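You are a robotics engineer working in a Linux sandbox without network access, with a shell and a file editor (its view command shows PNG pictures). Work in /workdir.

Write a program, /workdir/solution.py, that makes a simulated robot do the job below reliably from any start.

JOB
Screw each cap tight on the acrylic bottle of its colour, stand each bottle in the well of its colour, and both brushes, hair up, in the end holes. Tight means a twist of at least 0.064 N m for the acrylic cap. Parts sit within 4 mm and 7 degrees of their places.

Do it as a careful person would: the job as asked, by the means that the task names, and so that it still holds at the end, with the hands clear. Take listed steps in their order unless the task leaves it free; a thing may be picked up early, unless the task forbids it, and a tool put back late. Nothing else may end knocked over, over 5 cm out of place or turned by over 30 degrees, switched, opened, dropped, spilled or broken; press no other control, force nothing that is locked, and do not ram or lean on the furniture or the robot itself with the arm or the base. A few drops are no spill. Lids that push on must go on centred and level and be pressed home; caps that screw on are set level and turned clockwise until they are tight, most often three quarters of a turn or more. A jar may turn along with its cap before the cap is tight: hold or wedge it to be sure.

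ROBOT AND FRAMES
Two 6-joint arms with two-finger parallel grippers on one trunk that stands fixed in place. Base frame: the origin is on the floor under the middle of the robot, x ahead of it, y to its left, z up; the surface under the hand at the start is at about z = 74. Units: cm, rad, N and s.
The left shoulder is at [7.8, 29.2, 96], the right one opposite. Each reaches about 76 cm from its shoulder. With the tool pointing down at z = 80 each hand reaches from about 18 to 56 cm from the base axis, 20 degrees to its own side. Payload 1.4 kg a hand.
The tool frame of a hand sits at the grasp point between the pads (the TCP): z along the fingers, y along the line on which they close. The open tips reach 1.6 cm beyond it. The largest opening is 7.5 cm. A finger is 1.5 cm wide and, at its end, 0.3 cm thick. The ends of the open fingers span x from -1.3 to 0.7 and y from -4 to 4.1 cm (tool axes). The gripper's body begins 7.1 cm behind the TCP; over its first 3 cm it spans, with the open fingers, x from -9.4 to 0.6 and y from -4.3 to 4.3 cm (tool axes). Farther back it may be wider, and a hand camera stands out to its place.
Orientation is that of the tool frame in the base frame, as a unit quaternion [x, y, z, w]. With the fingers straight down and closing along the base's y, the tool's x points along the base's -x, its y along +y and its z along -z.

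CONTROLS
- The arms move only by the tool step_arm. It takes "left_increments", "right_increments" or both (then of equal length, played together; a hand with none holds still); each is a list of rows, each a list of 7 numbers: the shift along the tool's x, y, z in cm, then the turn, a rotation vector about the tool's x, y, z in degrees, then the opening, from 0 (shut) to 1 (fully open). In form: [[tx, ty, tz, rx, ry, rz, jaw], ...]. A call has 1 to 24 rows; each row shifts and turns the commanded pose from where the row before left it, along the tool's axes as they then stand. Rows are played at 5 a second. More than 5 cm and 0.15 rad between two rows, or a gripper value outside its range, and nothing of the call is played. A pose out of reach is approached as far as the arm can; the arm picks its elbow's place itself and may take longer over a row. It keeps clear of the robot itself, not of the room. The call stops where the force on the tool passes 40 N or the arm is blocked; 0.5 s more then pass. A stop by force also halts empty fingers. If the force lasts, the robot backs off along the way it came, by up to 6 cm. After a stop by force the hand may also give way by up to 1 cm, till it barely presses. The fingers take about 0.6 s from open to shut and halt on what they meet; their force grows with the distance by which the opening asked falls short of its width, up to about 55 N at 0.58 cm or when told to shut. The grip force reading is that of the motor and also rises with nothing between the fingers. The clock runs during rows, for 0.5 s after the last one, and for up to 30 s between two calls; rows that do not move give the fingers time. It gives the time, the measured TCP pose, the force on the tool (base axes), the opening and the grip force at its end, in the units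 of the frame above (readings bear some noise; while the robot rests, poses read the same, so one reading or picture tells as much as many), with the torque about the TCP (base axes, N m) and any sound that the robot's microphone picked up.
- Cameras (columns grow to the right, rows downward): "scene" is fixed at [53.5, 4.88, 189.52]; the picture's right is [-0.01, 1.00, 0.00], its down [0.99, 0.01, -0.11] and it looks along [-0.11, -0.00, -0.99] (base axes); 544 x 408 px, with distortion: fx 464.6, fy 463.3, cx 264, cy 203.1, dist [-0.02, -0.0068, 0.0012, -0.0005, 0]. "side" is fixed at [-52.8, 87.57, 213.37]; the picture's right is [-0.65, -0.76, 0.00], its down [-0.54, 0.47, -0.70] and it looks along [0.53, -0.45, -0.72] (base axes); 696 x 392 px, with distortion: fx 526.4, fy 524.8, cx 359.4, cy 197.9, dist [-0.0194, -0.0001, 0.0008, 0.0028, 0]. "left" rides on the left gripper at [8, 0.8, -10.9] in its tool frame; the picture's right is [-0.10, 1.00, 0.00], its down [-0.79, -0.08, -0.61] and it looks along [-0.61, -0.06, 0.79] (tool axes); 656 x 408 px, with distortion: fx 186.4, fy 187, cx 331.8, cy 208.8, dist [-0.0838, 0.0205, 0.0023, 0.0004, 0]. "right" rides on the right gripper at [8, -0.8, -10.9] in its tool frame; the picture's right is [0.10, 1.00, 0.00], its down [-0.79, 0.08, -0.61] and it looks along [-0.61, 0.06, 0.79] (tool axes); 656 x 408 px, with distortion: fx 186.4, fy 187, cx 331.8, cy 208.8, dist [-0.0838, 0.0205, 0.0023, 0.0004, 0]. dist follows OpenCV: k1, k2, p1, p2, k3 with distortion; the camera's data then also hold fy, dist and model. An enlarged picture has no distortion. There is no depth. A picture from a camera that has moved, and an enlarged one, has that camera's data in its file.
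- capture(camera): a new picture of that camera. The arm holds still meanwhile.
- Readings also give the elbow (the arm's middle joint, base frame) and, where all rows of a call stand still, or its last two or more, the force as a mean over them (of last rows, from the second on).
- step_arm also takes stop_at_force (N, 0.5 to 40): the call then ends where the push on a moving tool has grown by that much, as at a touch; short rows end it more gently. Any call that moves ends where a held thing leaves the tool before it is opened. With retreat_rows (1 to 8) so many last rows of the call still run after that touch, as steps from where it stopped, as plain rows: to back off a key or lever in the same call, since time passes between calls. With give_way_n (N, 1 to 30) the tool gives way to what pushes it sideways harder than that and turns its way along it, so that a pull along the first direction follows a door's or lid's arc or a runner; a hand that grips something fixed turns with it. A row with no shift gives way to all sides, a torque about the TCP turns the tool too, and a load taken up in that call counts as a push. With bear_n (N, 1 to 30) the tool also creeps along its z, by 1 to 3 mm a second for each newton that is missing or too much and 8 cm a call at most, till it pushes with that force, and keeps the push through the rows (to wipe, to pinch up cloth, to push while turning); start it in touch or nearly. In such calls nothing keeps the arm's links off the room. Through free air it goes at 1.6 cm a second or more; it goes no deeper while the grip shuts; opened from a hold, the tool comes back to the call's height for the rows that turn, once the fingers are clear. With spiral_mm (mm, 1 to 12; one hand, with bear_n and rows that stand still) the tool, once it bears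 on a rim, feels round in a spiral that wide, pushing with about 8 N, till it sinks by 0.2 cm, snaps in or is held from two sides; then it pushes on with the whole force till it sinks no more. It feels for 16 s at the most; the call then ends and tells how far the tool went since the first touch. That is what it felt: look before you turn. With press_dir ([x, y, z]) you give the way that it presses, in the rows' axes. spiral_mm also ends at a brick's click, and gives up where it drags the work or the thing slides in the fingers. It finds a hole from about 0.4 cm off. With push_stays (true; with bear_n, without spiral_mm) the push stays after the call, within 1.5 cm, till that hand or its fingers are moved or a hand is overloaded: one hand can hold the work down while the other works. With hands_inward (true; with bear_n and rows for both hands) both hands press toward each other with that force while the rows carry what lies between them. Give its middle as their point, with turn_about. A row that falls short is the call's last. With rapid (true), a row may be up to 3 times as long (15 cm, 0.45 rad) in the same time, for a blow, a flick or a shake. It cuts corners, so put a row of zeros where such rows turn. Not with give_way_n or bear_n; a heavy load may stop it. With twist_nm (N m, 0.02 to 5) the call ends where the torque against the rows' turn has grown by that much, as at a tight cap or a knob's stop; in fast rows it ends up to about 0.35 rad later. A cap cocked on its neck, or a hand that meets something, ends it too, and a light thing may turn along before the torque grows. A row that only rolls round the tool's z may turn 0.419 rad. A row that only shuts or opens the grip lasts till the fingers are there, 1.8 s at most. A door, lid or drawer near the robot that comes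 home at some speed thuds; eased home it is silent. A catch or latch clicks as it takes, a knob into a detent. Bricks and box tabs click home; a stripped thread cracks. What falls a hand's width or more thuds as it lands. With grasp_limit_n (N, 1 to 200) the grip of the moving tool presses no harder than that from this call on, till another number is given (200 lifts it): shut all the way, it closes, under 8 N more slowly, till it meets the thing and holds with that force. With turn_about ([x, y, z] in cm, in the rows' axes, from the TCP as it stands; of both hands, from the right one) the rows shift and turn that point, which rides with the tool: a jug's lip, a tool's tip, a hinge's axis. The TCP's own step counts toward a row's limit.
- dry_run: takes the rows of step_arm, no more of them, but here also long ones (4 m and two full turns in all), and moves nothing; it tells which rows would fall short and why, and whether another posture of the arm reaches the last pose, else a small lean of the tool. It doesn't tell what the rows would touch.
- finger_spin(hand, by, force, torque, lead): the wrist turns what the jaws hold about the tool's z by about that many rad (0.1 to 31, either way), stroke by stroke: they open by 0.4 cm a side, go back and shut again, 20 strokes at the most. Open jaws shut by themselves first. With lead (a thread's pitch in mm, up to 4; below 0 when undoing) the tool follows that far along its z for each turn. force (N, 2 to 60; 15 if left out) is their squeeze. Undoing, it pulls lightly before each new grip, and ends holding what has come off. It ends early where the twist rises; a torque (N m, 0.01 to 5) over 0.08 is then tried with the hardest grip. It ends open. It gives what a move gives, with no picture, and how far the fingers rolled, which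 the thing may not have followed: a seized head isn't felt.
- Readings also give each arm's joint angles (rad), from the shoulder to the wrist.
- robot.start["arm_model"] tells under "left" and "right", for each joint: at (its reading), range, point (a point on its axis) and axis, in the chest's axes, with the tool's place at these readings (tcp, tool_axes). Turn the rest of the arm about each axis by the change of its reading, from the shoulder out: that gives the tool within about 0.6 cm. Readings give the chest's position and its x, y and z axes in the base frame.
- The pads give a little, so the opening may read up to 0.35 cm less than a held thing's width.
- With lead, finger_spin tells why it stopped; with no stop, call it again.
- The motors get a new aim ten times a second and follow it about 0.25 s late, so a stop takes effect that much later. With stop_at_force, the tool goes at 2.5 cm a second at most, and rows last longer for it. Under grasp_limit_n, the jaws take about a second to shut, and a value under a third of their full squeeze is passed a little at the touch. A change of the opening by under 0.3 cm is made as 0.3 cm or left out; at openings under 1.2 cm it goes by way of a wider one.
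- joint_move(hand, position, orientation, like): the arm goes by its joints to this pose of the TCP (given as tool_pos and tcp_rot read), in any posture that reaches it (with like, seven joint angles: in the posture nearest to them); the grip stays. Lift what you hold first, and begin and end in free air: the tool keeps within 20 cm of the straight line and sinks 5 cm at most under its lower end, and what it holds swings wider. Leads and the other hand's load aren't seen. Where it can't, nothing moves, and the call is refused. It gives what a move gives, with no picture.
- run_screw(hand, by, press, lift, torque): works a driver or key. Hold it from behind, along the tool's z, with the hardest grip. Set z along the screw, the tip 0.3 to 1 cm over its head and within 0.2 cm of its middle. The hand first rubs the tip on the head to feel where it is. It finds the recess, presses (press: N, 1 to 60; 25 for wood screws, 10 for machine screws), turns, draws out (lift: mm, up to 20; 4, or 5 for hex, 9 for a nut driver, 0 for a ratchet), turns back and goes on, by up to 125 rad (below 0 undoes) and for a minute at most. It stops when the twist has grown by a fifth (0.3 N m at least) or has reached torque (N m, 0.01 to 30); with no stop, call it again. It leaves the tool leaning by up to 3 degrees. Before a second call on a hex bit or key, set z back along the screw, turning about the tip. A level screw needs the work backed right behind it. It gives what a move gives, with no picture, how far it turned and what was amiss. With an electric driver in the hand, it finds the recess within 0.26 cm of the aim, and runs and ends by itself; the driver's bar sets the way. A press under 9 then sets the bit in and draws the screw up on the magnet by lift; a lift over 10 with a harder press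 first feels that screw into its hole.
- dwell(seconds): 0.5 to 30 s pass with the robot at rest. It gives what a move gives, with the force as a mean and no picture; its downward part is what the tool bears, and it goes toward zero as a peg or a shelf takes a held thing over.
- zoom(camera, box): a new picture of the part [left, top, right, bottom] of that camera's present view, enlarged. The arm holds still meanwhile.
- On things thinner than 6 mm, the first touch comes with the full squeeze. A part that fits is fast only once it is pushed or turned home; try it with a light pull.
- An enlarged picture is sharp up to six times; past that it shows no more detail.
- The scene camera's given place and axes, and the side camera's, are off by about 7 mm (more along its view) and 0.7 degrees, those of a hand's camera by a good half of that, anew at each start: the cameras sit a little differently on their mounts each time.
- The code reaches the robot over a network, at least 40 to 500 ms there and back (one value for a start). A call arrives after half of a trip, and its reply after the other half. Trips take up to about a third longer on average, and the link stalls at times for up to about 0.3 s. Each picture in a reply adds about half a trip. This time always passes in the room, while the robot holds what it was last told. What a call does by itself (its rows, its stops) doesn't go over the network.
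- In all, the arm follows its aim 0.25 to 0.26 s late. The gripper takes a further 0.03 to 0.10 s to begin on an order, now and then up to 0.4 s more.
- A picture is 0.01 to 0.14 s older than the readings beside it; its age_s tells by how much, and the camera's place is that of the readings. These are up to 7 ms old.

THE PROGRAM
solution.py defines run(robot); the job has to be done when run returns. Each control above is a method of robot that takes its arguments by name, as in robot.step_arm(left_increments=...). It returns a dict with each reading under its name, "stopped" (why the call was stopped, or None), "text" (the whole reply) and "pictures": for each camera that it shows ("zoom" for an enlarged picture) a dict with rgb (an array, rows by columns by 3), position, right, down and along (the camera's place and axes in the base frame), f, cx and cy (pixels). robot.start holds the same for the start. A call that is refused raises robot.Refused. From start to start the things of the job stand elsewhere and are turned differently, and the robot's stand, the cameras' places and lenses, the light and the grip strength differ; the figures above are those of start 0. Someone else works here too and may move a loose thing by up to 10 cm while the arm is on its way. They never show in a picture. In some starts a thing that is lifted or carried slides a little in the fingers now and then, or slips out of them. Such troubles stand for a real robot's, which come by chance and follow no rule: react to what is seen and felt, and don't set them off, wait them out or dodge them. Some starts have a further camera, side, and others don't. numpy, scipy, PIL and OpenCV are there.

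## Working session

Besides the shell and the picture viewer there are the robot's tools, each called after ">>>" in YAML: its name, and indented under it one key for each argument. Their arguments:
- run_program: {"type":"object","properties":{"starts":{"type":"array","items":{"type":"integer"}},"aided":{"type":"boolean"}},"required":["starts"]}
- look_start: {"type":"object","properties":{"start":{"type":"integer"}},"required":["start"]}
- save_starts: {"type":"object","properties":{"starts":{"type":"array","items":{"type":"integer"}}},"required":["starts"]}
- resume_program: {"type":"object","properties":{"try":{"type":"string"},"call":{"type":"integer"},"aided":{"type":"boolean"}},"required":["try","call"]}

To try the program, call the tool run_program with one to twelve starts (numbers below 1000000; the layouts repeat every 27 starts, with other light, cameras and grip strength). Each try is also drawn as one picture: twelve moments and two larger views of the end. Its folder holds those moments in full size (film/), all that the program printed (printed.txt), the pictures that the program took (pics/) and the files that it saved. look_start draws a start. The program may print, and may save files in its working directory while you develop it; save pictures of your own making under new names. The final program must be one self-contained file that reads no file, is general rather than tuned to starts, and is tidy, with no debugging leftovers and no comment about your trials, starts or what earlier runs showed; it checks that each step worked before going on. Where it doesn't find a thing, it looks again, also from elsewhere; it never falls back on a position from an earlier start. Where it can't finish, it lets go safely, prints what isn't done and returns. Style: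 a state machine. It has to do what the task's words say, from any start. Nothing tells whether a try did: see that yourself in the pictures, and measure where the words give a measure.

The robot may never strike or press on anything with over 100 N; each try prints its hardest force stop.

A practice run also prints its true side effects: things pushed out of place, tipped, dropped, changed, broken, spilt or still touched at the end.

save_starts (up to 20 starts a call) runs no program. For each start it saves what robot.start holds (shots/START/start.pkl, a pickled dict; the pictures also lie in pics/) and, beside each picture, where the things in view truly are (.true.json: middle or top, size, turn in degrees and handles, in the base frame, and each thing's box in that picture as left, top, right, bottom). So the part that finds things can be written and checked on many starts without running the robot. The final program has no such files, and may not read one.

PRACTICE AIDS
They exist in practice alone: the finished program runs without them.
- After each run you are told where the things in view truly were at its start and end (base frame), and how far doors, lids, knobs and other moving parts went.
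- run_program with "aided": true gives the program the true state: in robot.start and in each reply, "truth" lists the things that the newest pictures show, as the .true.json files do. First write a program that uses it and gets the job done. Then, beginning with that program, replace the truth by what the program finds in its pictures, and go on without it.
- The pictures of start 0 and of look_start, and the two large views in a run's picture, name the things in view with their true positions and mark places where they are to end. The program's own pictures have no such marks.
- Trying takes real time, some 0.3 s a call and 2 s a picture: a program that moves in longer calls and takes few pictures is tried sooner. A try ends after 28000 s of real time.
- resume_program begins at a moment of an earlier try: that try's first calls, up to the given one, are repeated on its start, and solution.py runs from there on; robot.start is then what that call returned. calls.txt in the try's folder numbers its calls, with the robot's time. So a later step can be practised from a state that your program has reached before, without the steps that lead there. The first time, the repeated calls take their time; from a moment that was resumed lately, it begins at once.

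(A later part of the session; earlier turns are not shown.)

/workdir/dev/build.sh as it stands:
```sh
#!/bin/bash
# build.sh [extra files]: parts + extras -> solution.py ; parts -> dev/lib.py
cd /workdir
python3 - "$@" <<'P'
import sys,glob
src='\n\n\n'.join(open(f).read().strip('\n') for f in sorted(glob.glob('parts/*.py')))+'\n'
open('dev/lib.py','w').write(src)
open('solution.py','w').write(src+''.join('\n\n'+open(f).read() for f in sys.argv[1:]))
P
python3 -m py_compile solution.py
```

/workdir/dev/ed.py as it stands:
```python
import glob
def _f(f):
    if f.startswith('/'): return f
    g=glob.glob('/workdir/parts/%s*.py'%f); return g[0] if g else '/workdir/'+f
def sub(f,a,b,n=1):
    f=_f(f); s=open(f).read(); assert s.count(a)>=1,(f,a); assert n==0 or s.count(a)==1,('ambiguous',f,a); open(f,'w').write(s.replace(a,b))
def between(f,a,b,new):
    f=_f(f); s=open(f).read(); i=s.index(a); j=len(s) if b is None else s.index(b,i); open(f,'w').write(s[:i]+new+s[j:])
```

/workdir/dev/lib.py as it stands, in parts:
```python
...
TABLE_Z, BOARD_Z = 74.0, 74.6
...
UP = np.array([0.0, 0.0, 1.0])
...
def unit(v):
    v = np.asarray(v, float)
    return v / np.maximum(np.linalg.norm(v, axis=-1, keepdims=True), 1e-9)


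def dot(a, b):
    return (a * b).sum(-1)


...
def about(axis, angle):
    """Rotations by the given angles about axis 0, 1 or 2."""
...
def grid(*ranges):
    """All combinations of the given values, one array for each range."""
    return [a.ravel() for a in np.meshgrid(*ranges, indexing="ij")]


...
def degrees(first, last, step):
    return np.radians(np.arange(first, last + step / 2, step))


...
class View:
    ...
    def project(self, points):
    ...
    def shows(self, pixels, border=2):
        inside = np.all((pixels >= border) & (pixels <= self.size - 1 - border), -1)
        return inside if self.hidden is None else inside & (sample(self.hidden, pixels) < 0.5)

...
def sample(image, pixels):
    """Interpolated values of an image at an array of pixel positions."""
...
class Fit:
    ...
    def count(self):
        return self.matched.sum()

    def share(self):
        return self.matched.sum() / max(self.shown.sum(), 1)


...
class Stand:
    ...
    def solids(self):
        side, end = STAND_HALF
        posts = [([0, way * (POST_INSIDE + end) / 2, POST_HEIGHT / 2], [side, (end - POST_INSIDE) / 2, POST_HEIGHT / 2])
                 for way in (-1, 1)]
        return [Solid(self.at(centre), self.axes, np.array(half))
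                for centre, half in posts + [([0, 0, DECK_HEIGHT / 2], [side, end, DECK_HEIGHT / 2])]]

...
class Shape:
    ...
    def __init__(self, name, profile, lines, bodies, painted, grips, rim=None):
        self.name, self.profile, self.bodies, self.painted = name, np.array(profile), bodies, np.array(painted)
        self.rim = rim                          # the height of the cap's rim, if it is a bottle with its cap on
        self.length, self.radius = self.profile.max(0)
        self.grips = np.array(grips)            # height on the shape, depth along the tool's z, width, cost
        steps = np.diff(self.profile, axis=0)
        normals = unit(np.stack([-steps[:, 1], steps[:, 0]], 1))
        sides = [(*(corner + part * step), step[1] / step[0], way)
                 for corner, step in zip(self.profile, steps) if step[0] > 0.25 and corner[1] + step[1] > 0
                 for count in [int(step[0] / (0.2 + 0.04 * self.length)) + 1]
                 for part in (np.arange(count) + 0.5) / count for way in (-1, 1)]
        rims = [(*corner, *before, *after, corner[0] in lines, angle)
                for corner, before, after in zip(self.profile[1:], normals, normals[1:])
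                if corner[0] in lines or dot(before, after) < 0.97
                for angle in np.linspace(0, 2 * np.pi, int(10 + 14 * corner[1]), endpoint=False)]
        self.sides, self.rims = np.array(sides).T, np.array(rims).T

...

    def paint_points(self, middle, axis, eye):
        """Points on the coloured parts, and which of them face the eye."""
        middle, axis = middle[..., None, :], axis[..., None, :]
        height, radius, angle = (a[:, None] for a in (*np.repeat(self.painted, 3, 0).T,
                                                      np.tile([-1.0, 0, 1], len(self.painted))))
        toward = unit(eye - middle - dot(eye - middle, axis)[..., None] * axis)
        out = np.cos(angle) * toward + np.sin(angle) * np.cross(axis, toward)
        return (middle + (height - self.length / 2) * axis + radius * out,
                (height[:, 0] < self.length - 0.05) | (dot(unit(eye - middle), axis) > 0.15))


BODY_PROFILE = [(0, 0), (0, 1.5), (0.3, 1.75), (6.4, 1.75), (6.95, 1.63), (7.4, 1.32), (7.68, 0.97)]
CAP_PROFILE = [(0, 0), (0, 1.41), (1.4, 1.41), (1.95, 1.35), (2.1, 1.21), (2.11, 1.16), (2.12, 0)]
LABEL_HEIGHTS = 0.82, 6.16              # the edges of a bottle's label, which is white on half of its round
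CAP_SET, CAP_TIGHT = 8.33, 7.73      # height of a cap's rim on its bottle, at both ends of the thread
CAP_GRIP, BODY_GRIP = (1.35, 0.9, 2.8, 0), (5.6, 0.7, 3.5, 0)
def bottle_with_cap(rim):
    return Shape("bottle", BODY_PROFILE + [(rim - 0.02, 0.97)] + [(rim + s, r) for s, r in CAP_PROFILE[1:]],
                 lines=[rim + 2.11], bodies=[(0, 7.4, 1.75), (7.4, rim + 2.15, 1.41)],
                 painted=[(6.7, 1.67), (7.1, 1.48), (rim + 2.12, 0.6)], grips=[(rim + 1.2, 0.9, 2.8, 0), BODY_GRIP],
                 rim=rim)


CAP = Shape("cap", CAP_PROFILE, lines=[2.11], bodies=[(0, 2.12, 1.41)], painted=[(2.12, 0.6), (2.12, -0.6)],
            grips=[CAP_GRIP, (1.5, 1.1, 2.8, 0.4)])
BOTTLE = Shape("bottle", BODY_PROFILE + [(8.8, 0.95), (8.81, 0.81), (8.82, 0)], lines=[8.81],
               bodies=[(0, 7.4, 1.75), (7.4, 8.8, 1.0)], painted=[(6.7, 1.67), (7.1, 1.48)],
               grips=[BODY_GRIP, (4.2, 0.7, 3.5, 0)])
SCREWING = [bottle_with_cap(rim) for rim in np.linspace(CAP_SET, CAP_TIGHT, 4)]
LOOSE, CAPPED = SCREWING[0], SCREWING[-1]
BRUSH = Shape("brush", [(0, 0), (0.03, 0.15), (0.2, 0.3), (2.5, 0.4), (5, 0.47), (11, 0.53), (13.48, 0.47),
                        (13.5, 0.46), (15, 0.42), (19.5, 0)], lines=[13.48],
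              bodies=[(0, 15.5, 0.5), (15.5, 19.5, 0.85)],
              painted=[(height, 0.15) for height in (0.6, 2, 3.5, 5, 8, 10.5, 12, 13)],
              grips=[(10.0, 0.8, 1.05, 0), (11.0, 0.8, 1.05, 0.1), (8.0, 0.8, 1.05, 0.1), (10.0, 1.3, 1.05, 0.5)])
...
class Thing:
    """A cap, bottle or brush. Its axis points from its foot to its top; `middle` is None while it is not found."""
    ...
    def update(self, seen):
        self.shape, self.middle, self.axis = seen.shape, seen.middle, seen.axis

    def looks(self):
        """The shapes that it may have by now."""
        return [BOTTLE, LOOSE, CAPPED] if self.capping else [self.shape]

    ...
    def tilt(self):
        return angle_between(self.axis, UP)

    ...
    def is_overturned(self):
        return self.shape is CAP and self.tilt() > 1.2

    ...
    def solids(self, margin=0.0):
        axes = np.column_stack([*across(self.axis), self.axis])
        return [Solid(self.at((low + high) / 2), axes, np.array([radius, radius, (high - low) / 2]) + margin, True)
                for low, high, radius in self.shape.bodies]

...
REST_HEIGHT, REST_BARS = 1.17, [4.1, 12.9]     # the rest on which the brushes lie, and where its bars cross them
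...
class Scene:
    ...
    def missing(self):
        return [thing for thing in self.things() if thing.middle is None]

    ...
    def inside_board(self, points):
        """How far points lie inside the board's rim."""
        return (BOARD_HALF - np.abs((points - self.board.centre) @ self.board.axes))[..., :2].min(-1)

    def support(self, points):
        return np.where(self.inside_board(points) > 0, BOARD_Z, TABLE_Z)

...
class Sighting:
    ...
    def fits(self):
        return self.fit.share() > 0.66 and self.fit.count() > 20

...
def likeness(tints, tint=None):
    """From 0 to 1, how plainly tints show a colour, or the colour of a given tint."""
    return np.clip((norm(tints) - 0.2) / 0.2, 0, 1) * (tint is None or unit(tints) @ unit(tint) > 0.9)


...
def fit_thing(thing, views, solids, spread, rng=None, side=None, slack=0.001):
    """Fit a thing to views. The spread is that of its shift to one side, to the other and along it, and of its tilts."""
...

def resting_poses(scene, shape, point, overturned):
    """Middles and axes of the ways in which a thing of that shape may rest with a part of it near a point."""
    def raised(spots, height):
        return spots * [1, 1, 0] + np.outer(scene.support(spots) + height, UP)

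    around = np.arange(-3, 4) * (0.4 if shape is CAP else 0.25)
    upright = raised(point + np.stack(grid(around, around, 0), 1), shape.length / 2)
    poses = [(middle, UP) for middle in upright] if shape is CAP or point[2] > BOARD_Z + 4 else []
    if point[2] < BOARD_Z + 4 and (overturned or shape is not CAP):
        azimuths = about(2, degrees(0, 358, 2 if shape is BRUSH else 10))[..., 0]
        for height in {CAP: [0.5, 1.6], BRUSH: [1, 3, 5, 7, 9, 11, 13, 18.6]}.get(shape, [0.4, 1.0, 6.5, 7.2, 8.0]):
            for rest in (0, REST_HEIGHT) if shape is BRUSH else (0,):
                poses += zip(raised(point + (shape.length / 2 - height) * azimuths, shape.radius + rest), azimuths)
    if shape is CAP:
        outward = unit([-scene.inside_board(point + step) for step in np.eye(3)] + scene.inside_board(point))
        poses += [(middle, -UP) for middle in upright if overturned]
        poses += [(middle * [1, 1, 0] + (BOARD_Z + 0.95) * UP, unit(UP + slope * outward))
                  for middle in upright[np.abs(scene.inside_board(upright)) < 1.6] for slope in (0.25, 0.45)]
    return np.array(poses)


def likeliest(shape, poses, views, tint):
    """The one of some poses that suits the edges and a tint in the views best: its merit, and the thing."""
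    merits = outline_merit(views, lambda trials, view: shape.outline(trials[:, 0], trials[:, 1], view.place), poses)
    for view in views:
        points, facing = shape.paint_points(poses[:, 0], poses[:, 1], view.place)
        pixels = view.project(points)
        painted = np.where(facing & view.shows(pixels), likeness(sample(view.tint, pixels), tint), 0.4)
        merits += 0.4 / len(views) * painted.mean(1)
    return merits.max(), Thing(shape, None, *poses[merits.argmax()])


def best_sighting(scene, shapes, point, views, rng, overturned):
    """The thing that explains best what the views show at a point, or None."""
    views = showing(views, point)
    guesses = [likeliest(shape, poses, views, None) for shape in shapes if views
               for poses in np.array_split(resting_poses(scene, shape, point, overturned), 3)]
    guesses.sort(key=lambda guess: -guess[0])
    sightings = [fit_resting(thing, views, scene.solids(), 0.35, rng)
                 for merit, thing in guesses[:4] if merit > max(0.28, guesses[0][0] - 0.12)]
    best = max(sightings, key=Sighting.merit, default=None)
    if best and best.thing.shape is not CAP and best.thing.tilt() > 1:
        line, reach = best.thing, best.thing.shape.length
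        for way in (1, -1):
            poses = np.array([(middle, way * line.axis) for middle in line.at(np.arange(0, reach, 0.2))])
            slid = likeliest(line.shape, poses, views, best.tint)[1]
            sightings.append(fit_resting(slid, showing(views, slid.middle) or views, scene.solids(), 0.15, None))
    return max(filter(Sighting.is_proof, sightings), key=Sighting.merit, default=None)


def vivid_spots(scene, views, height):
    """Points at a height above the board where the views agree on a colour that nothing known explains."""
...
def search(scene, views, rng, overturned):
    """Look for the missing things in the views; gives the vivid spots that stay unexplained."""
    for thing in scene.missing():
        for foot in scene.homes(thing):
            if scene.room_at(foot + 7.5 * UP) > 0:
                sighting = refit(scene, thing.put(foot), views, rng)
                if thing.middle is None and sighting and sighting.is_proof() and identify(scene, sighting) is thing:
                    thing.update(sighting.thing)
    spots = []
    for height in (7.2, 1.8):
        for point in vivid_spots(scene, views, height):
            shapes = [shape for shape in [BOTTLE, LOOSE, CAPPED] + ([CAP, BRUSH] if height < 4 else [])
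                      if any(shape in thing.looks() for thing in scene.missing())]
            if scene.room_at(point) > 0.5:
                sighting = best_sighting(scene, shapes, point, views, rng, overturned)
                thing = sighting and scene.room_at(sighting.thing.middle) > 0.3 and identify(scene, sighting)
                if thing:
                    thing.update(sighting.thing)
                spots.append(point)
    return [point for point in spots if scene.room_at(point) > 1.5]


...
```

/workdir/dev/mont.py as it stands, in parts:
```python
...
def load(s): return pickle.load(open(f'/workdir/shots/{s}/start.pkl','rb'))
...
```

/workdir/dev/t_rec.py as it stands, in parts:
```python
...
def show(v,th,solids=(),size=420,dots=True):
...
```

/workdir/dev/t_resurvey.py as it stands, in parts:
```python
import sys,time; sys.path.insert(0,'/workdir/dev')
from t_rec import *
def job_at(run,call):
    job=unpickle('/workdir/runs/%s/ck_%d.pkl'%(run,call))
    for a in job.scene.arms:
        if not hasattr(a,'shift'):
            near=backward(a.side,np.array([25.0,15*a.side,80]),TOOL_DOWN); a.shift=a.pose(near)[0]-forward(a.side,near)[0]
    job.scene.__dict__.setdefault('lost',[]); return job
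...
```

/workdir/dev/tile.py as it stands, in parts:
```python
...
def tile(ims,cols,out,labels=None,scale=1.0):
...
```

View /workdir/view/a.png

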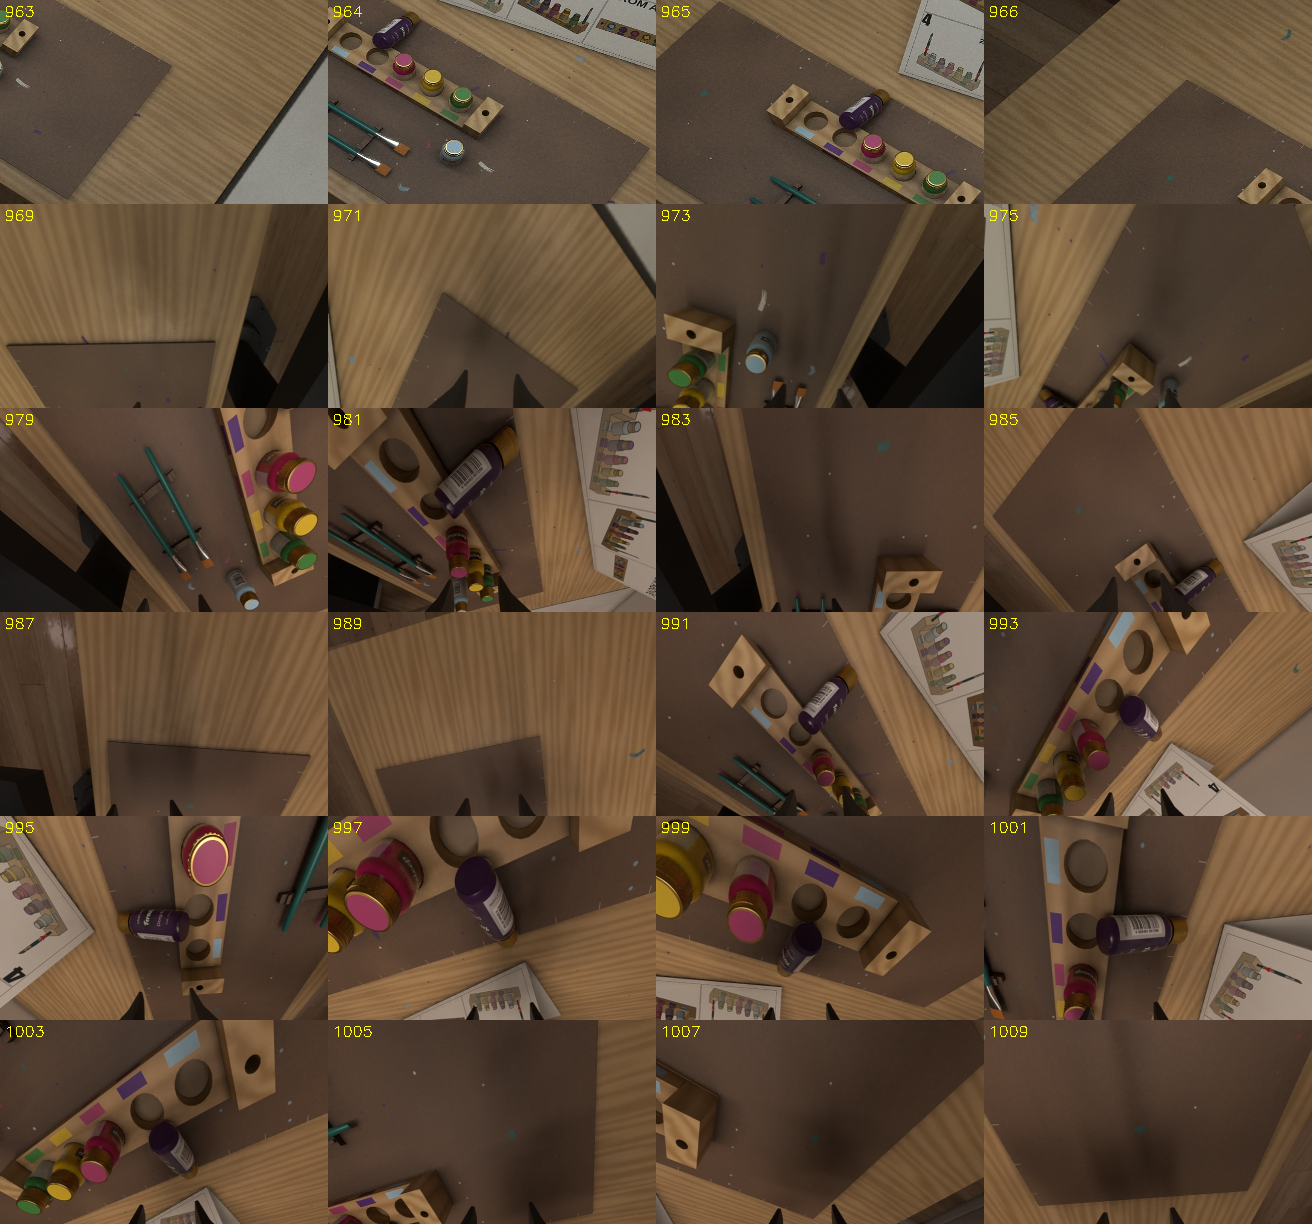

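```bash
cd /workdir && cat > /tmp/e5.py <<'E'
import sys; sys.path.insert(0,'/workdir/dev')
from ed import *
between('80','def resting_poses(','def likeliest(','''def resting_poses(scene, shape, point, dropped):
    """Middles and axes of the ways in which a thing of that shape may rest with a part of it near a point."""
    def raised(spots, height):
        return spots * [1, 1, 0] + np.outer(scene.support(spots) + height, UP)

    around = np.arange(-3, 4) * (0.4 if shape is CAP else 0.25)
    upright = raised(point + np.stack(grid(around, around, 0), 1), shape.length / 2)
    poses = [(middle, UP) for middle in upright] if shape is CAP or point[2] > BOARD_Z + 4 else []
    lying = [(0, 0), (REST_HEIGHT, 0)] if shape is BRUSH else [(0, 0)] * (dropped or shape is not CAP)
    if dropped and shape is not CAP:    # with one end on something else
        lying += [(abs(rise) / 2, rise / shape.length) for rise in (-5.5, -4, -2.3, 2.3, 4, 5.5)]
    azimuths = about(2, degrees(0, 358, 2 if shape is BRUSH else 10))[..., 0]
    for lift, slope in lying if point[2] < BOARD_Z + 4 else []:
        axes = np.sqrt(1 - slope ** 2) * azimuths + slope * UP
        for height in {CAP: [0.5, 1.6], BRUSH: [1, 3, 5, 7, 9, 11, 13, 18.6]}.get(shape, [0.4, 1, 3.5, 6.5, 7.2, 8]):
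            poses += zip(raised(point + (shape.length / 2 - height) * axes, shape.radius + lift), axes)
    if shape is CAP:
        outward = unit([-scene.inside_board(point + step) for step in np.eye(3)] + scene.inside_board(point))
        poses += [(middle, -UP) for middle in upright if dropped]
        poses += [(middle * [1, 1, 0] + (BOARD_Z + 0.95) * UP, unit(UP + slope * outward))
                  for middle in upright[np.abs(scene.inside_board(upright)) < 1.6] for slope in (0.25, 0.45)]
    return np.array(poses)


''')
sub('80','rng, overturned)','rng, dropped)',0)
sub('80','point, overturned), 3)','point, dropped), 3)')
E
python3 /tmp/e5.py; grep -n "overturned" parts/*; dev/build.sh; cat > /tmp/t37b.py <<'E'
import sys; sys.path.insert(0,'/workdir/dev')
from t_resurvey import *
V=[]
for d in pickle.load(open('/tmp/v37.pkl','rb')):
    v=object.__new__(View); v.__dict__.update(d); V.append(v)
_f=lib.fit_resting
def fr(thing,views,*a):
    s=_f(thing,views,*a); print('     guess',thing.middle,'%.0f'%np.degrees(thing.tilt()),'->',s.thing.middle,s.thing.axis,'share %.2f n %d paint %.2f'%(s.fit.share(),s.fit.count(),s.painted),len(views)); return s
lib.fit_resting=fr
_b=lib.best_sighting
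def bs(scene,shapes,point,*a):
    print('  spot',point); return _b(scene,shapes,point,*a)
lib.best_sighting=bs
for name,a,b,d in (('sweep',956,989,False),('near1',991,995,True),('near2',997,1003,True),('sweep',956,989,True)):
    job=job_at('029_start37',954); sc=job.scene; t=time.time(); print(name)
    search(sc,[v for v in V if a<=v.n<=b],np.random.default_rng(0),d); th=sc.bottles[3]
    print(name,th.middle,th.middle is not None and np.degrees(th.tilt()),'%.1f s'%(time.time()-t))
E
python3 /tmp/t37b.py
```

```text
parts/50_things.py:130:    def is_overturned(self):
parts/80_finding.py:57:        return self.fits() and (self.fit.share() > 0.8 if self.thing.is_overturned() else self.painted > 0.7)
parts/80_finding.py:238:    if seen.is_overturned() and len(missing) == 1:
sweep
     guess [46.73 12.92 80.12] 0 -> [46.82 12.75 80.16] [ 0.01 -0.02  1.  ] share 0.43 n 205 paint 0.17 7
  spot [50.33 12.81 81.8 ]
     guess [50.08 12.81 79.52] 0 -> [49.5  12.01 79.48] [-0.01 -0.01  1.  ] share 0.54 n 297 paint 0.36 7
     guess [49.58 13.31 79.52] 0 -> [49.5  11.94 79.5 ] [-0.  0.  1.] share 0.53 n 280 paint 0.33 7
     guess [50.83 12.31 79.52] 0 -> [49.52 11.97 79.49] [-0.02 -0.01  1.  ] share 0.51 n 290 paint 0.09 7
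  spot [47.04 16.72 81.8 ]
  spot [57.23 13.69 76.4 ]
     guess [54.2  14.23 76.35] 90 -> [52.95 13.51 76.27] [ 1.    0.02 -0.04] share 0.59 n 222 paint 0.38 7
     guess [52.78 14.48 76.35] 90 -> [52.74 14.19 76.62] [-0.97  0.22  0.06] share 0.63 n 227 paint 0.23 7
     guess [55.68 13.97 76.35] 90 -> [55.36 13.36 76.32] [ 1.   -0.03  0.05] share 0.49 n 226 paint 0.56 7
     guess [52.67 14.21 76.62] 86 -> [52.69 14.19 76.68] [-0.97  0.22  0.09] share 0.59 n 241 paint 0.31 7
     guess [53.06 14.12 76.6 ] 94 -> [52.85 14.15 76.5 ] [ 0.99 -0.13 -0.05] share 0.84 n 139 paint 0.51 7
  spot [51.23 14.31 76.4 ]
     guess [52.78 14.03 76.35] 90 -> [52.72 14.13 76.65] [-0.98  0.2   0.08] share 0.59 n 216 paint 0.33 7
     guess [55.1  13.63 76.35] 90 -> [55.56 13.39 76.09] [ 0.99 -0.08  0.07] share 0.51 n 232 paint 0.42 7
     guess [49.26 16.66 76.35] 90 -> [48.96 16.31 76.19] [ 0.6  -0.8  -0.02] share 0.53 n 119 paint 0.46 7
     guess [49.01 16.25 76.19] 91 -> [49.01 16.2  76.15] [ 0.62 -0.79 -0.01] share 0.63 n 97 paint 0.52 6
     guess [46.   20.25 76.3 ] 89 -> [45.88 20.16 76.33] [-0.59  0.81  0.04] share 0.45 n 66 paint 0.31 7
sweep None False 9.1 s
near1
     guess [46.73 12.92 80.12] 0 -> [46.41 13.45 80.18] [-0.    0.01  1.  ] share 0.38 n 87 paint 0.09 3
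  spot [49.73 13.41 81.8 ]
     guess [49.73 13.41 79.52] 0 -> [49.59 13.6  79.48] [-0.01  0.    1.  ] share 0.45 n 112 paint 0.67 3
     guess [49.48 13.16 79.52] 0 -> [49.5  12.03 79.54] [-0.01 -0.01  1.  ] share 0.36 n 91 paint 0.26 3
     guess [50.23 13.66 79.52] 0 -> [49.86 14.02 79.49] [0.01 0.01 1.  ] share 0.42 n 108 paint 0.46 3
  spot [55.13 13.4  76.4 ]
     guess [51.   13.4  78.35] 66 -> [50.48 13.53 78.17] [-0.96 -0.06  0.27] share 0.53 n 146 paint 0.45 3
     guess [50.73 13.4  77.5 ] 76 -> [50.19 13.32 78.12] [-0.99 -0.11  0.1 ] share 0.51 n 126 paint 0.00 3
     guess [51.21 13.4  76.35] 90 -> [50.96 13.45 76.46] [-1.   -0.05  0.05] share 0.67 n 87 paint 0.78 3
     guess [52.88 13.55 76.36] 87 -> [52.8  13.59 76.31] [-0.99 -0.06  0.08] share 0.51 n 96 paint 0.63 3
     guess [47.89 13.28 76.61] 93 -> [48.01 13.34 76.52] [ 1.    0.06 -0.03] share 0.48 n 74 paint 0.61 3
  spot [51.83 13.11 76.4 ]
     guess [50.45 13.11 77.5 ] 76 -> [50.18 13.32 78.1 ] [-0.99 -0.1   0.08] share 0.52 n 128 paint 0.00 3
     guess [50.67 13.31 79.1 ] 56 -> [50.98 13.66 78.95] [-0.86 -0.04  0.51] share 0.63 n 193 paint 0.63 3
     guess [50.41 13.11 76.35] 90 -> [50.95 13.41 76.48] [-1.   -0.06  0.04] share 0.59 n 74 paint 0.72 3
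     guess [50.75 13.65 79.09] 59 -> [50.92 13.64 79.04] [-0.86 -0.04  0.51] share 0.59 n 180 paint 0.66 3
     guess [52.98 13.75 77.76] 121 -> [53.08 13.67 77.88] [ 0.9   0.   -0.43] share 0.86 n 193 paint 0.27 3
near1 None False 4.4 s
near2
     guess [46.73 12.92 80.12] 0 -> [46.57 12.2  80.1 ] [0. 0. 1.] share 0.36 n 113 paint 0.16 4
  spot [49.13 13.71 81.8 ]
     guess [49.88 13.96 79.52] 0 -> [50.25 13.04 79.56] [ 0. -0.  1.] share 0.34 n 113 paint 0.28 4
     guess [48.38 13.71 79.52] 0 -> [47.93 14.65 79.51] [-0. -0.  1.] share 0.29 n 91 paint 0.00 4
  spot [62.31  2.28 81.8 ]
  spot [51.53 13.41 76.4 ]
     guess [50.37 13.61 79.1 ] 56 -> [50.37 13.78 79.18] [-0.92  0.03  0.38] share 0.47 n 181 paint 0.50 4
     guess [53.06 13.41 77.5 ] 76 -> [52.83 13.69 77.81] [-0.9  -0.01  0.44] share 0.46 n 190 paint 0.23 4
     guess [50.67 13.77 79.06] 68 -> [50.73 13.76 78.9 ] [-0.93  0.03  0.37] share 0.43 n 175 paint 0.52 4
     guess [52.89 13.69 78.15] 112 -> [52.96 13.7  78.11] [ 0.9  -0.   -0.44] share 0.86 n 261 paint 0.15 4
  spot [57.53 13.99 76.4 ]
     guess [53.13 13.99 77.5 ] 76 -> [52.85 13.7  77.78] [-0.9  -0.01  0.44] share 0.45 n 184 paint 0.23 4
     guess [53.08 13.21 76.35] 90 -> [53.09 13.28 76.11] [-0.98 -0.16  0.09] share 0.40 n 105 paint 0.62 4
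     guess [53.4  13.99 78.35] 66 -> [52.82 13.7  77.87] [-0.9  -0.01  0.44] share 0.47 n 196 paint 0.22 4
     guess [53.02 13.27 76.11] 85 -> [53.01 13.26 76.1 ] [-0.98 -0.17  0.12] share 0.46 n 119 paint 0.64 4
     guess [48.5  12.51 76.5 ] 95 -> [48.47 12.5  76.64] [ 0.98  0.19 -0.1 ] share 0.42 n 71 paint 0.71 4
  spot [50.63 11.61 76.4 ]
     guess [49.52 12.01 79.1 ] 124 -> [50.44 12.82 78.7 ] [-0.76  0.2  -0.62] share 0.44 n 92 paint 0.00 4
     guess [48.53  9.11 79.1 ] 56 -> [47.37  9.46 78.98] [-0.56 -0.44  0.7 ] share 0.39 n 65 paint 0.01 4
     guess [48.72  8.3  77.5 ] 76 -> [48.71  8.83 77.4 ] [-0.21 -0.97  0.15] share 0.36 n 35 paint 0.00 4
     guess [49.77 13.   78.16] 128 -> [49.76 13.06 78.2 ] [-0.81  0.24 -0.54] share 0.34 n 54 paint 0.17 4
     guess [52.66 12.23 80.5 ] 52 -> [52.66 12.26 80.47] [ 0.75 -0.22  0.63] share 0.37 n 113 paint 0.00 4
  spot [68.6  -0.13 76.4 ]
     guess [71.11 -0.58 78.5 ] 56 -> [71.24 -0.69 78.8 ] [-0.83  0.18  0.52] share 0.58 n 37 paint 0.21 2
     guess [68.6  -1.67 76.9 ] 104 -> [68.42 -1.47 76.57] [-0.05  0.98 -0.19] share 0.54 n 67 paint 0.34 2
     guess [69.39 -4.59 75.75] 90 -> [69.59 -4.32 75.83] [ 0.14 -0.99  0.01] share 0.50 n 43 paint 0.47 2
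     guess [69.8  -5.78 75.84] 90 -> [69.8  -5.78 75.92] [ 0.11 -0.99  0.02] share 0.60 n 27 paint 0.46 1
     guess [69.54 -4.   75.83] 90 -> [69.56 -3.92 75.81] [-0.18  0.98 -0.05] share 0.41 n 63 paint 0.48 2
near2 None False 8.0 s
sweep
     guess [46.73 12.92 80.12] 0 -> [46.82 12.75 80.16] [ 0.01 -0.02  1.  ] share 0.43 n 205 paint 0.17 7
  spot [50.33 12.81 81.8 ]
     guess [50.08 12.81 79.52] 0 -> [49.5  12.01 79.48] [-0.01 -0.01  1.  ] share 0.54 n 297 paint 0.36 7
     guess [49.58 13.31 79.52] 0 -> [49.5  11.94 79.5 ] [-0.  0.  1.] share 0.53 n 280 paint 0.33 7
     guess [50.83 12.31 79.52] 0 -> [49.52 11.97 79.49] [-0.02 -0.01  1.  ] share 0.51 n 290 paint 0.09 7
  spot [47.04 16.72 81.8 ]
  spot [57.23 13.69 76.4 ]
     guess [53.1  13.69 78.35] 66 -> [52.79 13.66 78.04] [-0.9   0.04  0.44] share 0.67 n 215 paint 0.69 7
     guess [52.83 13.69 77.5 ] 76 -> [52.7  13.73 78.22] [-0.9   0.    0.44] share 0.67 n 170 paint 0.16 7
     guess [54.2  14.23 76.35] 90 -> [52.9  14.15 76.34] [ 0.99 -0.1  -0.06] share 0.82 n 135 paint 0.53 7
     guess [53.17 14.13 76.33] 94 -> [52.95 14.17 76.33] [ 0.99 -0.11 -0.1 ] share 0.85 n 139 paint 0.53 7
     guess [52.98 14.15 76.34] 86 -> [52.77 14.08 76.49] [-0.99  0.09  0.14] share 0.73 n 186 paint 0.45 7
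  spot [51.23 14.31 76.4 ]
     guess [52.59 14.8  78.35] 66 -> [52.74 13.82 78.24] [-0.9  -0.07  0.44] share 0.59 n 326 paint 0.49 7
     guess [52.78 14.03 76.35] 90 -> [52.77 14.08 76.6 ] [-0.98  0.18  0.13] share 0.65 n 140 paint 0.50 7
     guess [52.62 14.31 77.5 ] 76 -> [52.79 14.07 76.8 ] [ 0.99 -0.1  -0.11] share 0.83 n 145 paint 0.54 7
     guess [53.06 14.05 76.77] 97 -> [53.41 13.94 76.87] [ 0.9   0.01 -0.44] share 0.86 n 185 paint 0.35 7
     guess [52.67 14.09 76.82] 83 -> [52.69 14.04 76.72] [-0.99  0.09  0.14] share 0.70 n 193 paint 0.42 7
sweep None False 10.6 s
```

```bash
cd /workdir && cat > /tmp/t37c.py <<'E'
import sys; sys.path.insert(0,'/workdir/dev')
from t_resurvey import *
V=[]
for d in pickle.load(open('/tmp/v37.pkl','rb')):
    v=object.__new__(View); v.__dict__.update(d); V.append(v)
job=job_at('029_start37',954); sc=job.scene
th=Thing(CAPPED,3,np.array([53.05,13.68,77.95]),unit([0.9,0,-0.44]))
W=[v for v in V if v.n in (964,965,981,991,993,995,997,1001)]
s=fit_thing(th,W,sc.solids(),(.2,.2,.2,.05,.05),slack=0.15); print(s.thing.middle,s.thing.axis,s.fit.share(),s.painted,s.tint,sc.hues)
ims=[]
for v in W:
    p,f=CAPPED.paint_points(s.thing.middle,s.thing.axis,v.place); print(v.n,f*1,sample(v.tint,v.project(p)).T.round(2).tolist())
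    for q,ok in zip(v.project(p),f):
        if ok: cv2.circle(v.rgb,tuple(q.round().astype(int)),1,(255,255,0),-1)
    ims.append(show(v,s.thing,sc.solids(),330))
tile(ims,4,'view/a.png',[str(v.n) for v in W])
E
python3 /tmp/t37c.py
```

```text
[53.02 13.65 77.98] [ 0.9   0.01 -0.43] 0.8603531300160514 0.3232380719531519 [0.08 0.21] [[-1.   -0.09]
 [-0.02 -1.  ]
 [ 0.93  0.37]
 [ 0.32  0.95]
 [-0.64  0.76]]
964 [1 1 1 1 1 1 0 0 0] [[0.09000000357627869, 0.15000000596046448, 0.10000000149011612, 0.11999999731779099, 0.05999999865889549, 0.07999999821186066, 0.10999999940395355, 0.07999999821186066, 0.11999999731779099], [0.17000000178813934, 0.4399999976158142, 0.15000000596046448, 0.20999999344348907, 0.33000001311302185, 0.18000000715255737, -0.6000000238418579, -0.6000000238418579, -0.699999988079071]]
965 [1 1 1 1 1 1 0 0 0] [[0.14000000059604645, 0.10999999940395355, 0.07000000029802322, 0.12999999523162842, 0.0, 0.05999999865889549, 0.10999999940395355, 0.09000000357627869, 0.10000000149011612], [0.20999999344348907, 0.44999998807907104, 0.1599999964237213, 0.23999999463558197, 0.3400000035762787, 0.1599999964237213, -0.5899999737739563, -0.6000000238418579, -0.6499999761581421]]
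981 [1 1 1 1 1 1 0 0 0] [[0.27000001072883606, 0.15000000596046448, 0.05000000074505806, 0.30000001192092896, 0.12999999523162842, 0.009999999776482582, 0.18000000715255737, 0.10000000149011612, 0.07999999821186066], [0.20999999344348907, 0.38999998569488525, 0.2199999988079071, 0.1599999964237213, 0.3199999928474426, 0.20000000298023224, -0.8700000047683716, -0.6800000071525574, -0.6200000047683716]]
991 [1 1 1 1 1 1 0 0 0] [[0.2199999988079071, 0.18000000715255737, 0.07999999821186066, 0.18000000715255737, 0.1599999964237213, 0.03999999910593033, 0.14000000059604645, 0.09000000357627869, 0.07999999821186066], [0.23999999463558197, 0.4699999988079071, 0.20999999344348907, 0.18000000715255737, 0.4000000059604645, 0.20000000298023224, -0.7400000095367432, -0.6399999856948853, -0.6100000143051147]]
993 [1 1 1 1 1 1 0 0 0] [[-0.05999999865889549, 0.009999999776482582, 0.009999999776482582, -0.10999999940395355, 0.009999999776482582, -0.0, 0.07999999821186066, 0.029999999329447746, 0.019999999552965164], [0.12999999523162842, 0.28999999165534973, 0.12999999523162842, 0.20000000298023224, 0.28999999165534973, 0.20999999344348907, -0.11999999731779099, -0.3100000023841858, -0.05000000074505806]]
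995 [1 1 1 1 1 1 0 0 0] [[0.07000000029802322, 0.15000000596046448, 0.18000000715255737, 0.09000000357627869, 0.10000000149011612, 0.18000000715255737, 0.09000000357627869, 0.09000000357627869, 0.11999999731779099], [0.1599999964237213, 0.4399999976158142, 0.20000000298023224, 0.1599999964237213, 0.3400000035762787, 0.2199999988079071, -0.6000000238418579, -0.6000000238418579, -0.699999988079071]]
997 [1 1 1 1 1 1 0 0 0] [[0.03999999910593033, 0.029999999329447746, -0.0, 0.05000000074505806, -0.009999999776482582, 0.0, 0.1599999964237213, 0.07999999821186066, 0.05999999865889549], [0.10999999940395355, 0.3799999952316284, 0.23000000417232513, 0.10999999940395355, 0.3400000035762787, 0.28999999165534973, -0.6499999761581421, -0.47999998927116394, -0.4099999964237213]]
1001 [1 1 1 1 1 1 0 0 0] [[0.20000000298023224, 0.12999999523162842, 0.009999999776482582, 0.17000000178813934, 0.07000000029802322, -0.009999999776482582, 0.18000000715255737, 0.10999999940395355, 0.07999999821186066], [0.10000000149011612, 0.36000001430511475, 0.12999999523162842, 0.07999999821186066, 0.23000000417232513, 0.17000000178813934, -0.8899999856948853, -0.6600000262260437, -0.6000000238418579]]
```

View /workdir/view/a.png

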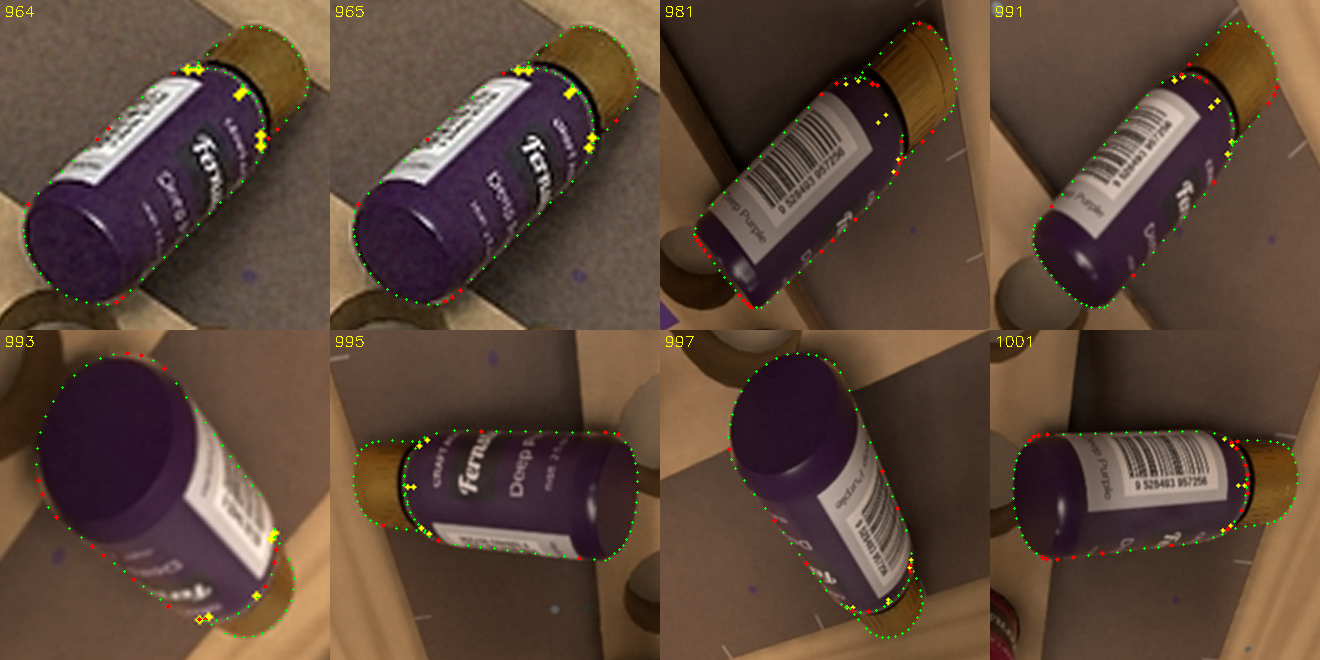

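```bash
cd /workdir && cat > /tmp/e6.py <<'E'
import sys; sys.path.insert(0,'/workdir/dev')
from ed import *
between('50','    def paint_points(self','BODY_PROFILE =','''    def paint_points(self, middle, axis, eye):
        """Points on the coloured parts, and which of them face the eye."""
        middle, axis = middle[..., None, :], axis[..., None, :]
        height, radius, lowest, highest = np.repeat(self.painted, 3, 0).T
        angle, elevation = np.tile([-1.0, 0, 1], len(self.painted))[:, None], dot(unit(eye - middle), axis)
        toward = unit(eye - middle - dot(eye - middle, axis)[..., None] * axis)
        out = np.cos(angle) * toward + np.sin(angle) * np.cross(axis, toward)
        return (middle + (height - self.length / 2)[:, None] * axis + radius[:, None] * out,
                (elevation >= lowest) & (elevation <= highest))


''')
sub('50','''        self.name, self.profile, self.bodies, self.painted = name, np.array(profile), bodies, np.array(painted)
''','''        self.name, self.profile, self.bodies = name, np.array(profile), bodies
        self.painted = np.array(painted)        # places, each with the range of sines of elevation from which it shows
''')
sub('50','''LABEL_HEIGHTS = 0.82''','''BODY_PAINT = [(0.4, 1.75, -1, -0.05), (6.7, 1.67, -0.3, 1), (7.1, 1.48, -0.1, 1)]
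LABEL_HEIGHTS = 0.82''')
sub('50','''painted=[(6.7, 1.67), (7.1, 1.48), (rim + 2.12, 0.6)], grips=[(rim + 1.2, 0.9, 2.8, 0), BODY_GRIP],
                 rim=rim)''','''painted=BODY_PAINT + [(rim + 2.12, 0.6, 0.15, 1)],
                 grips=[(rim + 1.2, 0.9, 2.8, 0), BODY_GRIP], rim=rim)''')
sub('50','''bodies=[(0, 2.12, 1.41)], painted=[(2.12, 0.6), (2.12, -0.6)],
            grips''','''bodies=[(0, 2.12, 1.41)],
            painted=[(2.12, 0.6, 0.15, 1), (2.12, -0.6, 0.15, 1)], grips''')
sub('50','''painted=[(6.7, 1.67), (7.1, 1.48)],
               grips''','''painted=BODY_PAINT, grips''')
sub('50','painted=[(height, 0.15) for','painted=[(height, 0.15, -1, 1) for')
sub('80','''        painted = np.where(facing & view.shows(pixels), likeness(sample(view.tint, pixels), tint), 0.4)
        merits += 0.4 / len(views) * painted.mean(1)
''','''        shown = facing & view.shows(pixels)
        painted = (dot(shown, likeness(sample(view.tint, pixels), tint)) + 0.4) / (shown.sum(1) + 1)
        merits += 0.4 / len(views) * painted
''')
E
python3 /tmp/e6.py; dev/build.sh; python3 /tmp/t37b.py | grep -v "^  " ; python3 /tmp/t37b.py | grep "share 0.[789]"; cat dev/t_find.py
```

```text
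sweep
sweep [52.86 14.17 76.24] 83.08772374489988 5.8 s
near1
near1 [53.07 13.66 77.97] 115.78201382480023 2.9 s
near2
near2 [52.96 13.72 78.16] 116.38973755331386 3.4 s
sweep
sweep None False 9.1 s
     guess [54.2  14.23 76.35] 90 -> [52.9  14.19 76.18] [ 0.99 -0.12 -0.  ] share 0.81 n 136 paint 0.45 7
     guess [53.18 14.16 76.18] 90 -> [52.93 14.2  76.17] [ 0.99 -0.11 -0.03] share 0.81 n 134 paint 0.47 7
     guess [52.98 14.18 76.18] 90 -> [52.86 14.17 76.24] [-0.99  0.1   0.12] share 0.74 n 149 paint 0.73 7
     guess [53.05 13.4  78.35] 114 -> [53.05 13.65 77.99] [ 0.9   0.   -0.44] share 0.87 n 206 paint 0.77 3
     guess [53.12 13.65 77.96] 116 -> [53.07 13.66 77.97] [ 0.9   0.   -0.43] share 0.86 n 200 paint 0.81 3
     guess [52.83 13.41 78.35] 114 -> [52.96 13.72 78.16] [ 0.9   0.   -0.44] share 0.86 n 260 paint 0.72 4
     guess [53.02 13.72 78.12] 116 -> [52.96 13.72 78.13] [ 0.9   0.   -0.44] share 0.86 n 257 paint 0.68 4
     guess [53.1  13.65 77.86] 115 -> [53.03 13.61 77.89] [ 0.9   0.01 -0.43] share 0.90 n 401 paint 0.64 7
import sys,time; sys.path.insert(0,'/workdir/dev')
from ld import *
verbose='-v' in sys.argv
_bs=lib.best_sighting
def bs(scene,shapes,point,views,rng,o):
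    r=_bs(scene,shapes,point,views,rng,o)
    if verbose: print('   cand',point,None if r is None else (r.thing.shape.name,r.thing.middle,r.thing.axis,'%.2f'%r.fit.share(),r.fit.count(),'%.2f'%r.painted,r.tint,paint_of(scene,r.tint)))
    return r
lib.best_sighting=bs
_fr=lib.fit_resting
def fr(thing,views,*a):
    r=_fr(thing,views,*a)
    if '-vv' in sys.argv: print('        ',thing.shape.name,thing.middle,thing.axis,'->',r.thing.middle,r.thing.axis,'%.2f %.2f m%.2f'%(r.fit.share(),r.painted,r.merit()),r.fit.matched,r.fit.shown,len(views))
    return r
lib.fit_resting=fr
for s in [int(a) for a in sys.argv[1:] if a[0]!='-'] or SURVEYS:
    D=survey(s); S=D['S']; T=D['true']; sc=Scene(S.arms); sc.stand=D['stand']; sc.lay_board(); t0=time.time()
    views=D['sweep']+D['cal'][0]+D['cal'][1]+([] if '-n' in sys.argv else D['over'])
    sc.hues=sc.stand.hues(D['cal'][0]+D['cal'][1])
    search(sc,views,np.random.default_rng(0),False)
    out=[]
    for a,b in zip(sc.bottles+sc.caps+sorted(sc.brushes,key=lambda b:1e9 if b.middle is None else sc.stand.local(b.middle)[0]),T.bottles+T.caps+T.brushes):
        out.append('MISS(%s%s)'%(b.shape.name,b.paint) if a.middle is None else '%.2f/%d'%(norm(a.middle-b.middle),np.degrees(abs(a.tilt()-b.tilt()) if b.shape is CAP else angle_between(a.axis,b.axis))))
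    print(s,' '.join(out),'t%.0f'%(time.time()-t0),np.degrees(np.arctan2(*sc.hues.T[::-1])).round())
```

```bash
cd /workdir && cat > /tmp/e7.py <<'E'
import sys; sys.path.insert(0,'/workdir/dev')
from ed import *
sub('80','''    lying = [(0, 0), (REST_HEIGHT, 0)] if shape is BRUSH else [(0, 0)] * (dropped or shape is not CAP)
''','''    lying = [(0, 0), (REST_HEIGHT, 0)] if shape is BRUSH else [(0, 0)] * dropped       # heights and slopes
''')
sub('80','''    for height in (7.2, 1.8):
        for point in vivid_spots(scene, views, height):
            shapes = [shape for shape in [BOTTLE, LOOSE, CAPPED] + ([CAP, BRUSH] if height < 4 else [])
                      if any(shape in thing.looks() for thing in scene.missing())]
''','''    for height, kinds in ((7.2, BOTTLES), (1.8, [CAP, BRUSH] + BOTTLES * dropped)):
        for point in vivid_spots(scene, views, height):
            shapes = [shape for shape in kinds if any(shape in thing.looks() for thing in scene.missing())]
''')
sub('50','''LOOSE, CAPPED = SCREWING[0], SCREWING[-1]
''','''LOOSE, CAPPED = SCREWING[0], SCREWING[-1]
BOTTLES = [BOTTLE, LOOSE, CAPPED]
''')
sub('50','return [BOTTLE, LOOSE, CAPPED] if','return BOTTLES if')
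sub('80','''        return self.fits() and (self.fit.share() > 0.8 if self.thing.is_overturned() else self.painted > 0.7)
''','''        share = self.fit.share()
        return self.fits() and (share > 0.8 if self.thing.is_overturned() else self.painted > min(0.7, 1.45 - share))
''')
sub('80','''    """Look for the missing things in the views; gives the vivid spots that stay unexplained."""''','''    """Look for the missing things, maybe also as a fall leaves them; gives the vivid spots that stay unexplained."""''')
E
python3 /tmp/e7.py; dev/build.sh; python3 /tmp/t37b.py | grep -v "^  " ; (python3 dev/t_find.py 0 2 4 6 8 > /tmp/f1.txt & python3 dev/t_find.py 11 16 24 26 28 > /tmp/f2.txt; wait); cat /tmp/f1.txt /tmp/f2.txt
```

```text
sweep
sweep None False 3.6 s
near1
near1 [53.07 13.66 77.97] 115.78201382480023 3.2 s
near2
near2 [52.96 13.72 78.16] 116.38973755331386 3.9 s
sweep
sweep [53.03 13.61 77.89] 115.42378023919088 6.3 sTraceback (most recent call last):
  File "/workdir/dev/t_find.py", line 20, in <module>
    search(sc,views,np.random.default_rng(0),False)
    ~~~~~~^^^^^^^^^^^^^^^^^^^^^^^^^^^^^^^^^^^^^^^^^
  File "/workdir/dev/lib.py", line 1579, in search
    if scene.room_at(foot + 7.5 * UP) > 0:
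       ~~~~~~~~~~~~~^^^^^^^^^^^^^^^^^
  File "/workdir/dev/lib.py", line 988, in room_at
    return min(solid.distance(point) for solid in self.solids() if solid not in self.rests)
                                                  ~~~~~~~~~~~^^
  File "/workdir/dev/lib.py", line 976, in solids
    bar = Solid(BAR[0] + np.mean([arm.shift for arm in self.arms], axis=0), np.eye(3), BAR[1])
                                  ^^^^^^^^^
AttributeError: 'Arm' object has no attribute 'shift'
Traceback (most recent call last):
  File "/workdir/dev/t_find.py", line 20, in <module>
    search(sc,views,np.random.default_rng(0),False)
    ~~~~~~^^^^^^^^^^^^^^^^^^^^^^^^^^^^^^^^^^^^^^^^^
  File "/workdir/dev/lib.py", line 1579, in search
    if scene.room_at(foot + 7.5 * UP) > 0:
       ~~~~~~~~~~~~~^^^^^^^^^^^^^^^^^
  File "/workdir/dev/lib.py", line 988, in room_at
    return min(solid.distance(point) for solid in self.solids() if solid not in self.rests)
                                                  ~~~~~~~~~~~^^
  File "/workdir/dev/lib.py", line 976, in solids
    bar = Solid(BAR[0] + np.mean([arm.shift for arm in self.arms], axis=0), np.eye(3), BAR[1])
                                  ^^^^^^^^^
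AttributeError: 'Arm' object has no attribute 'shift'
```

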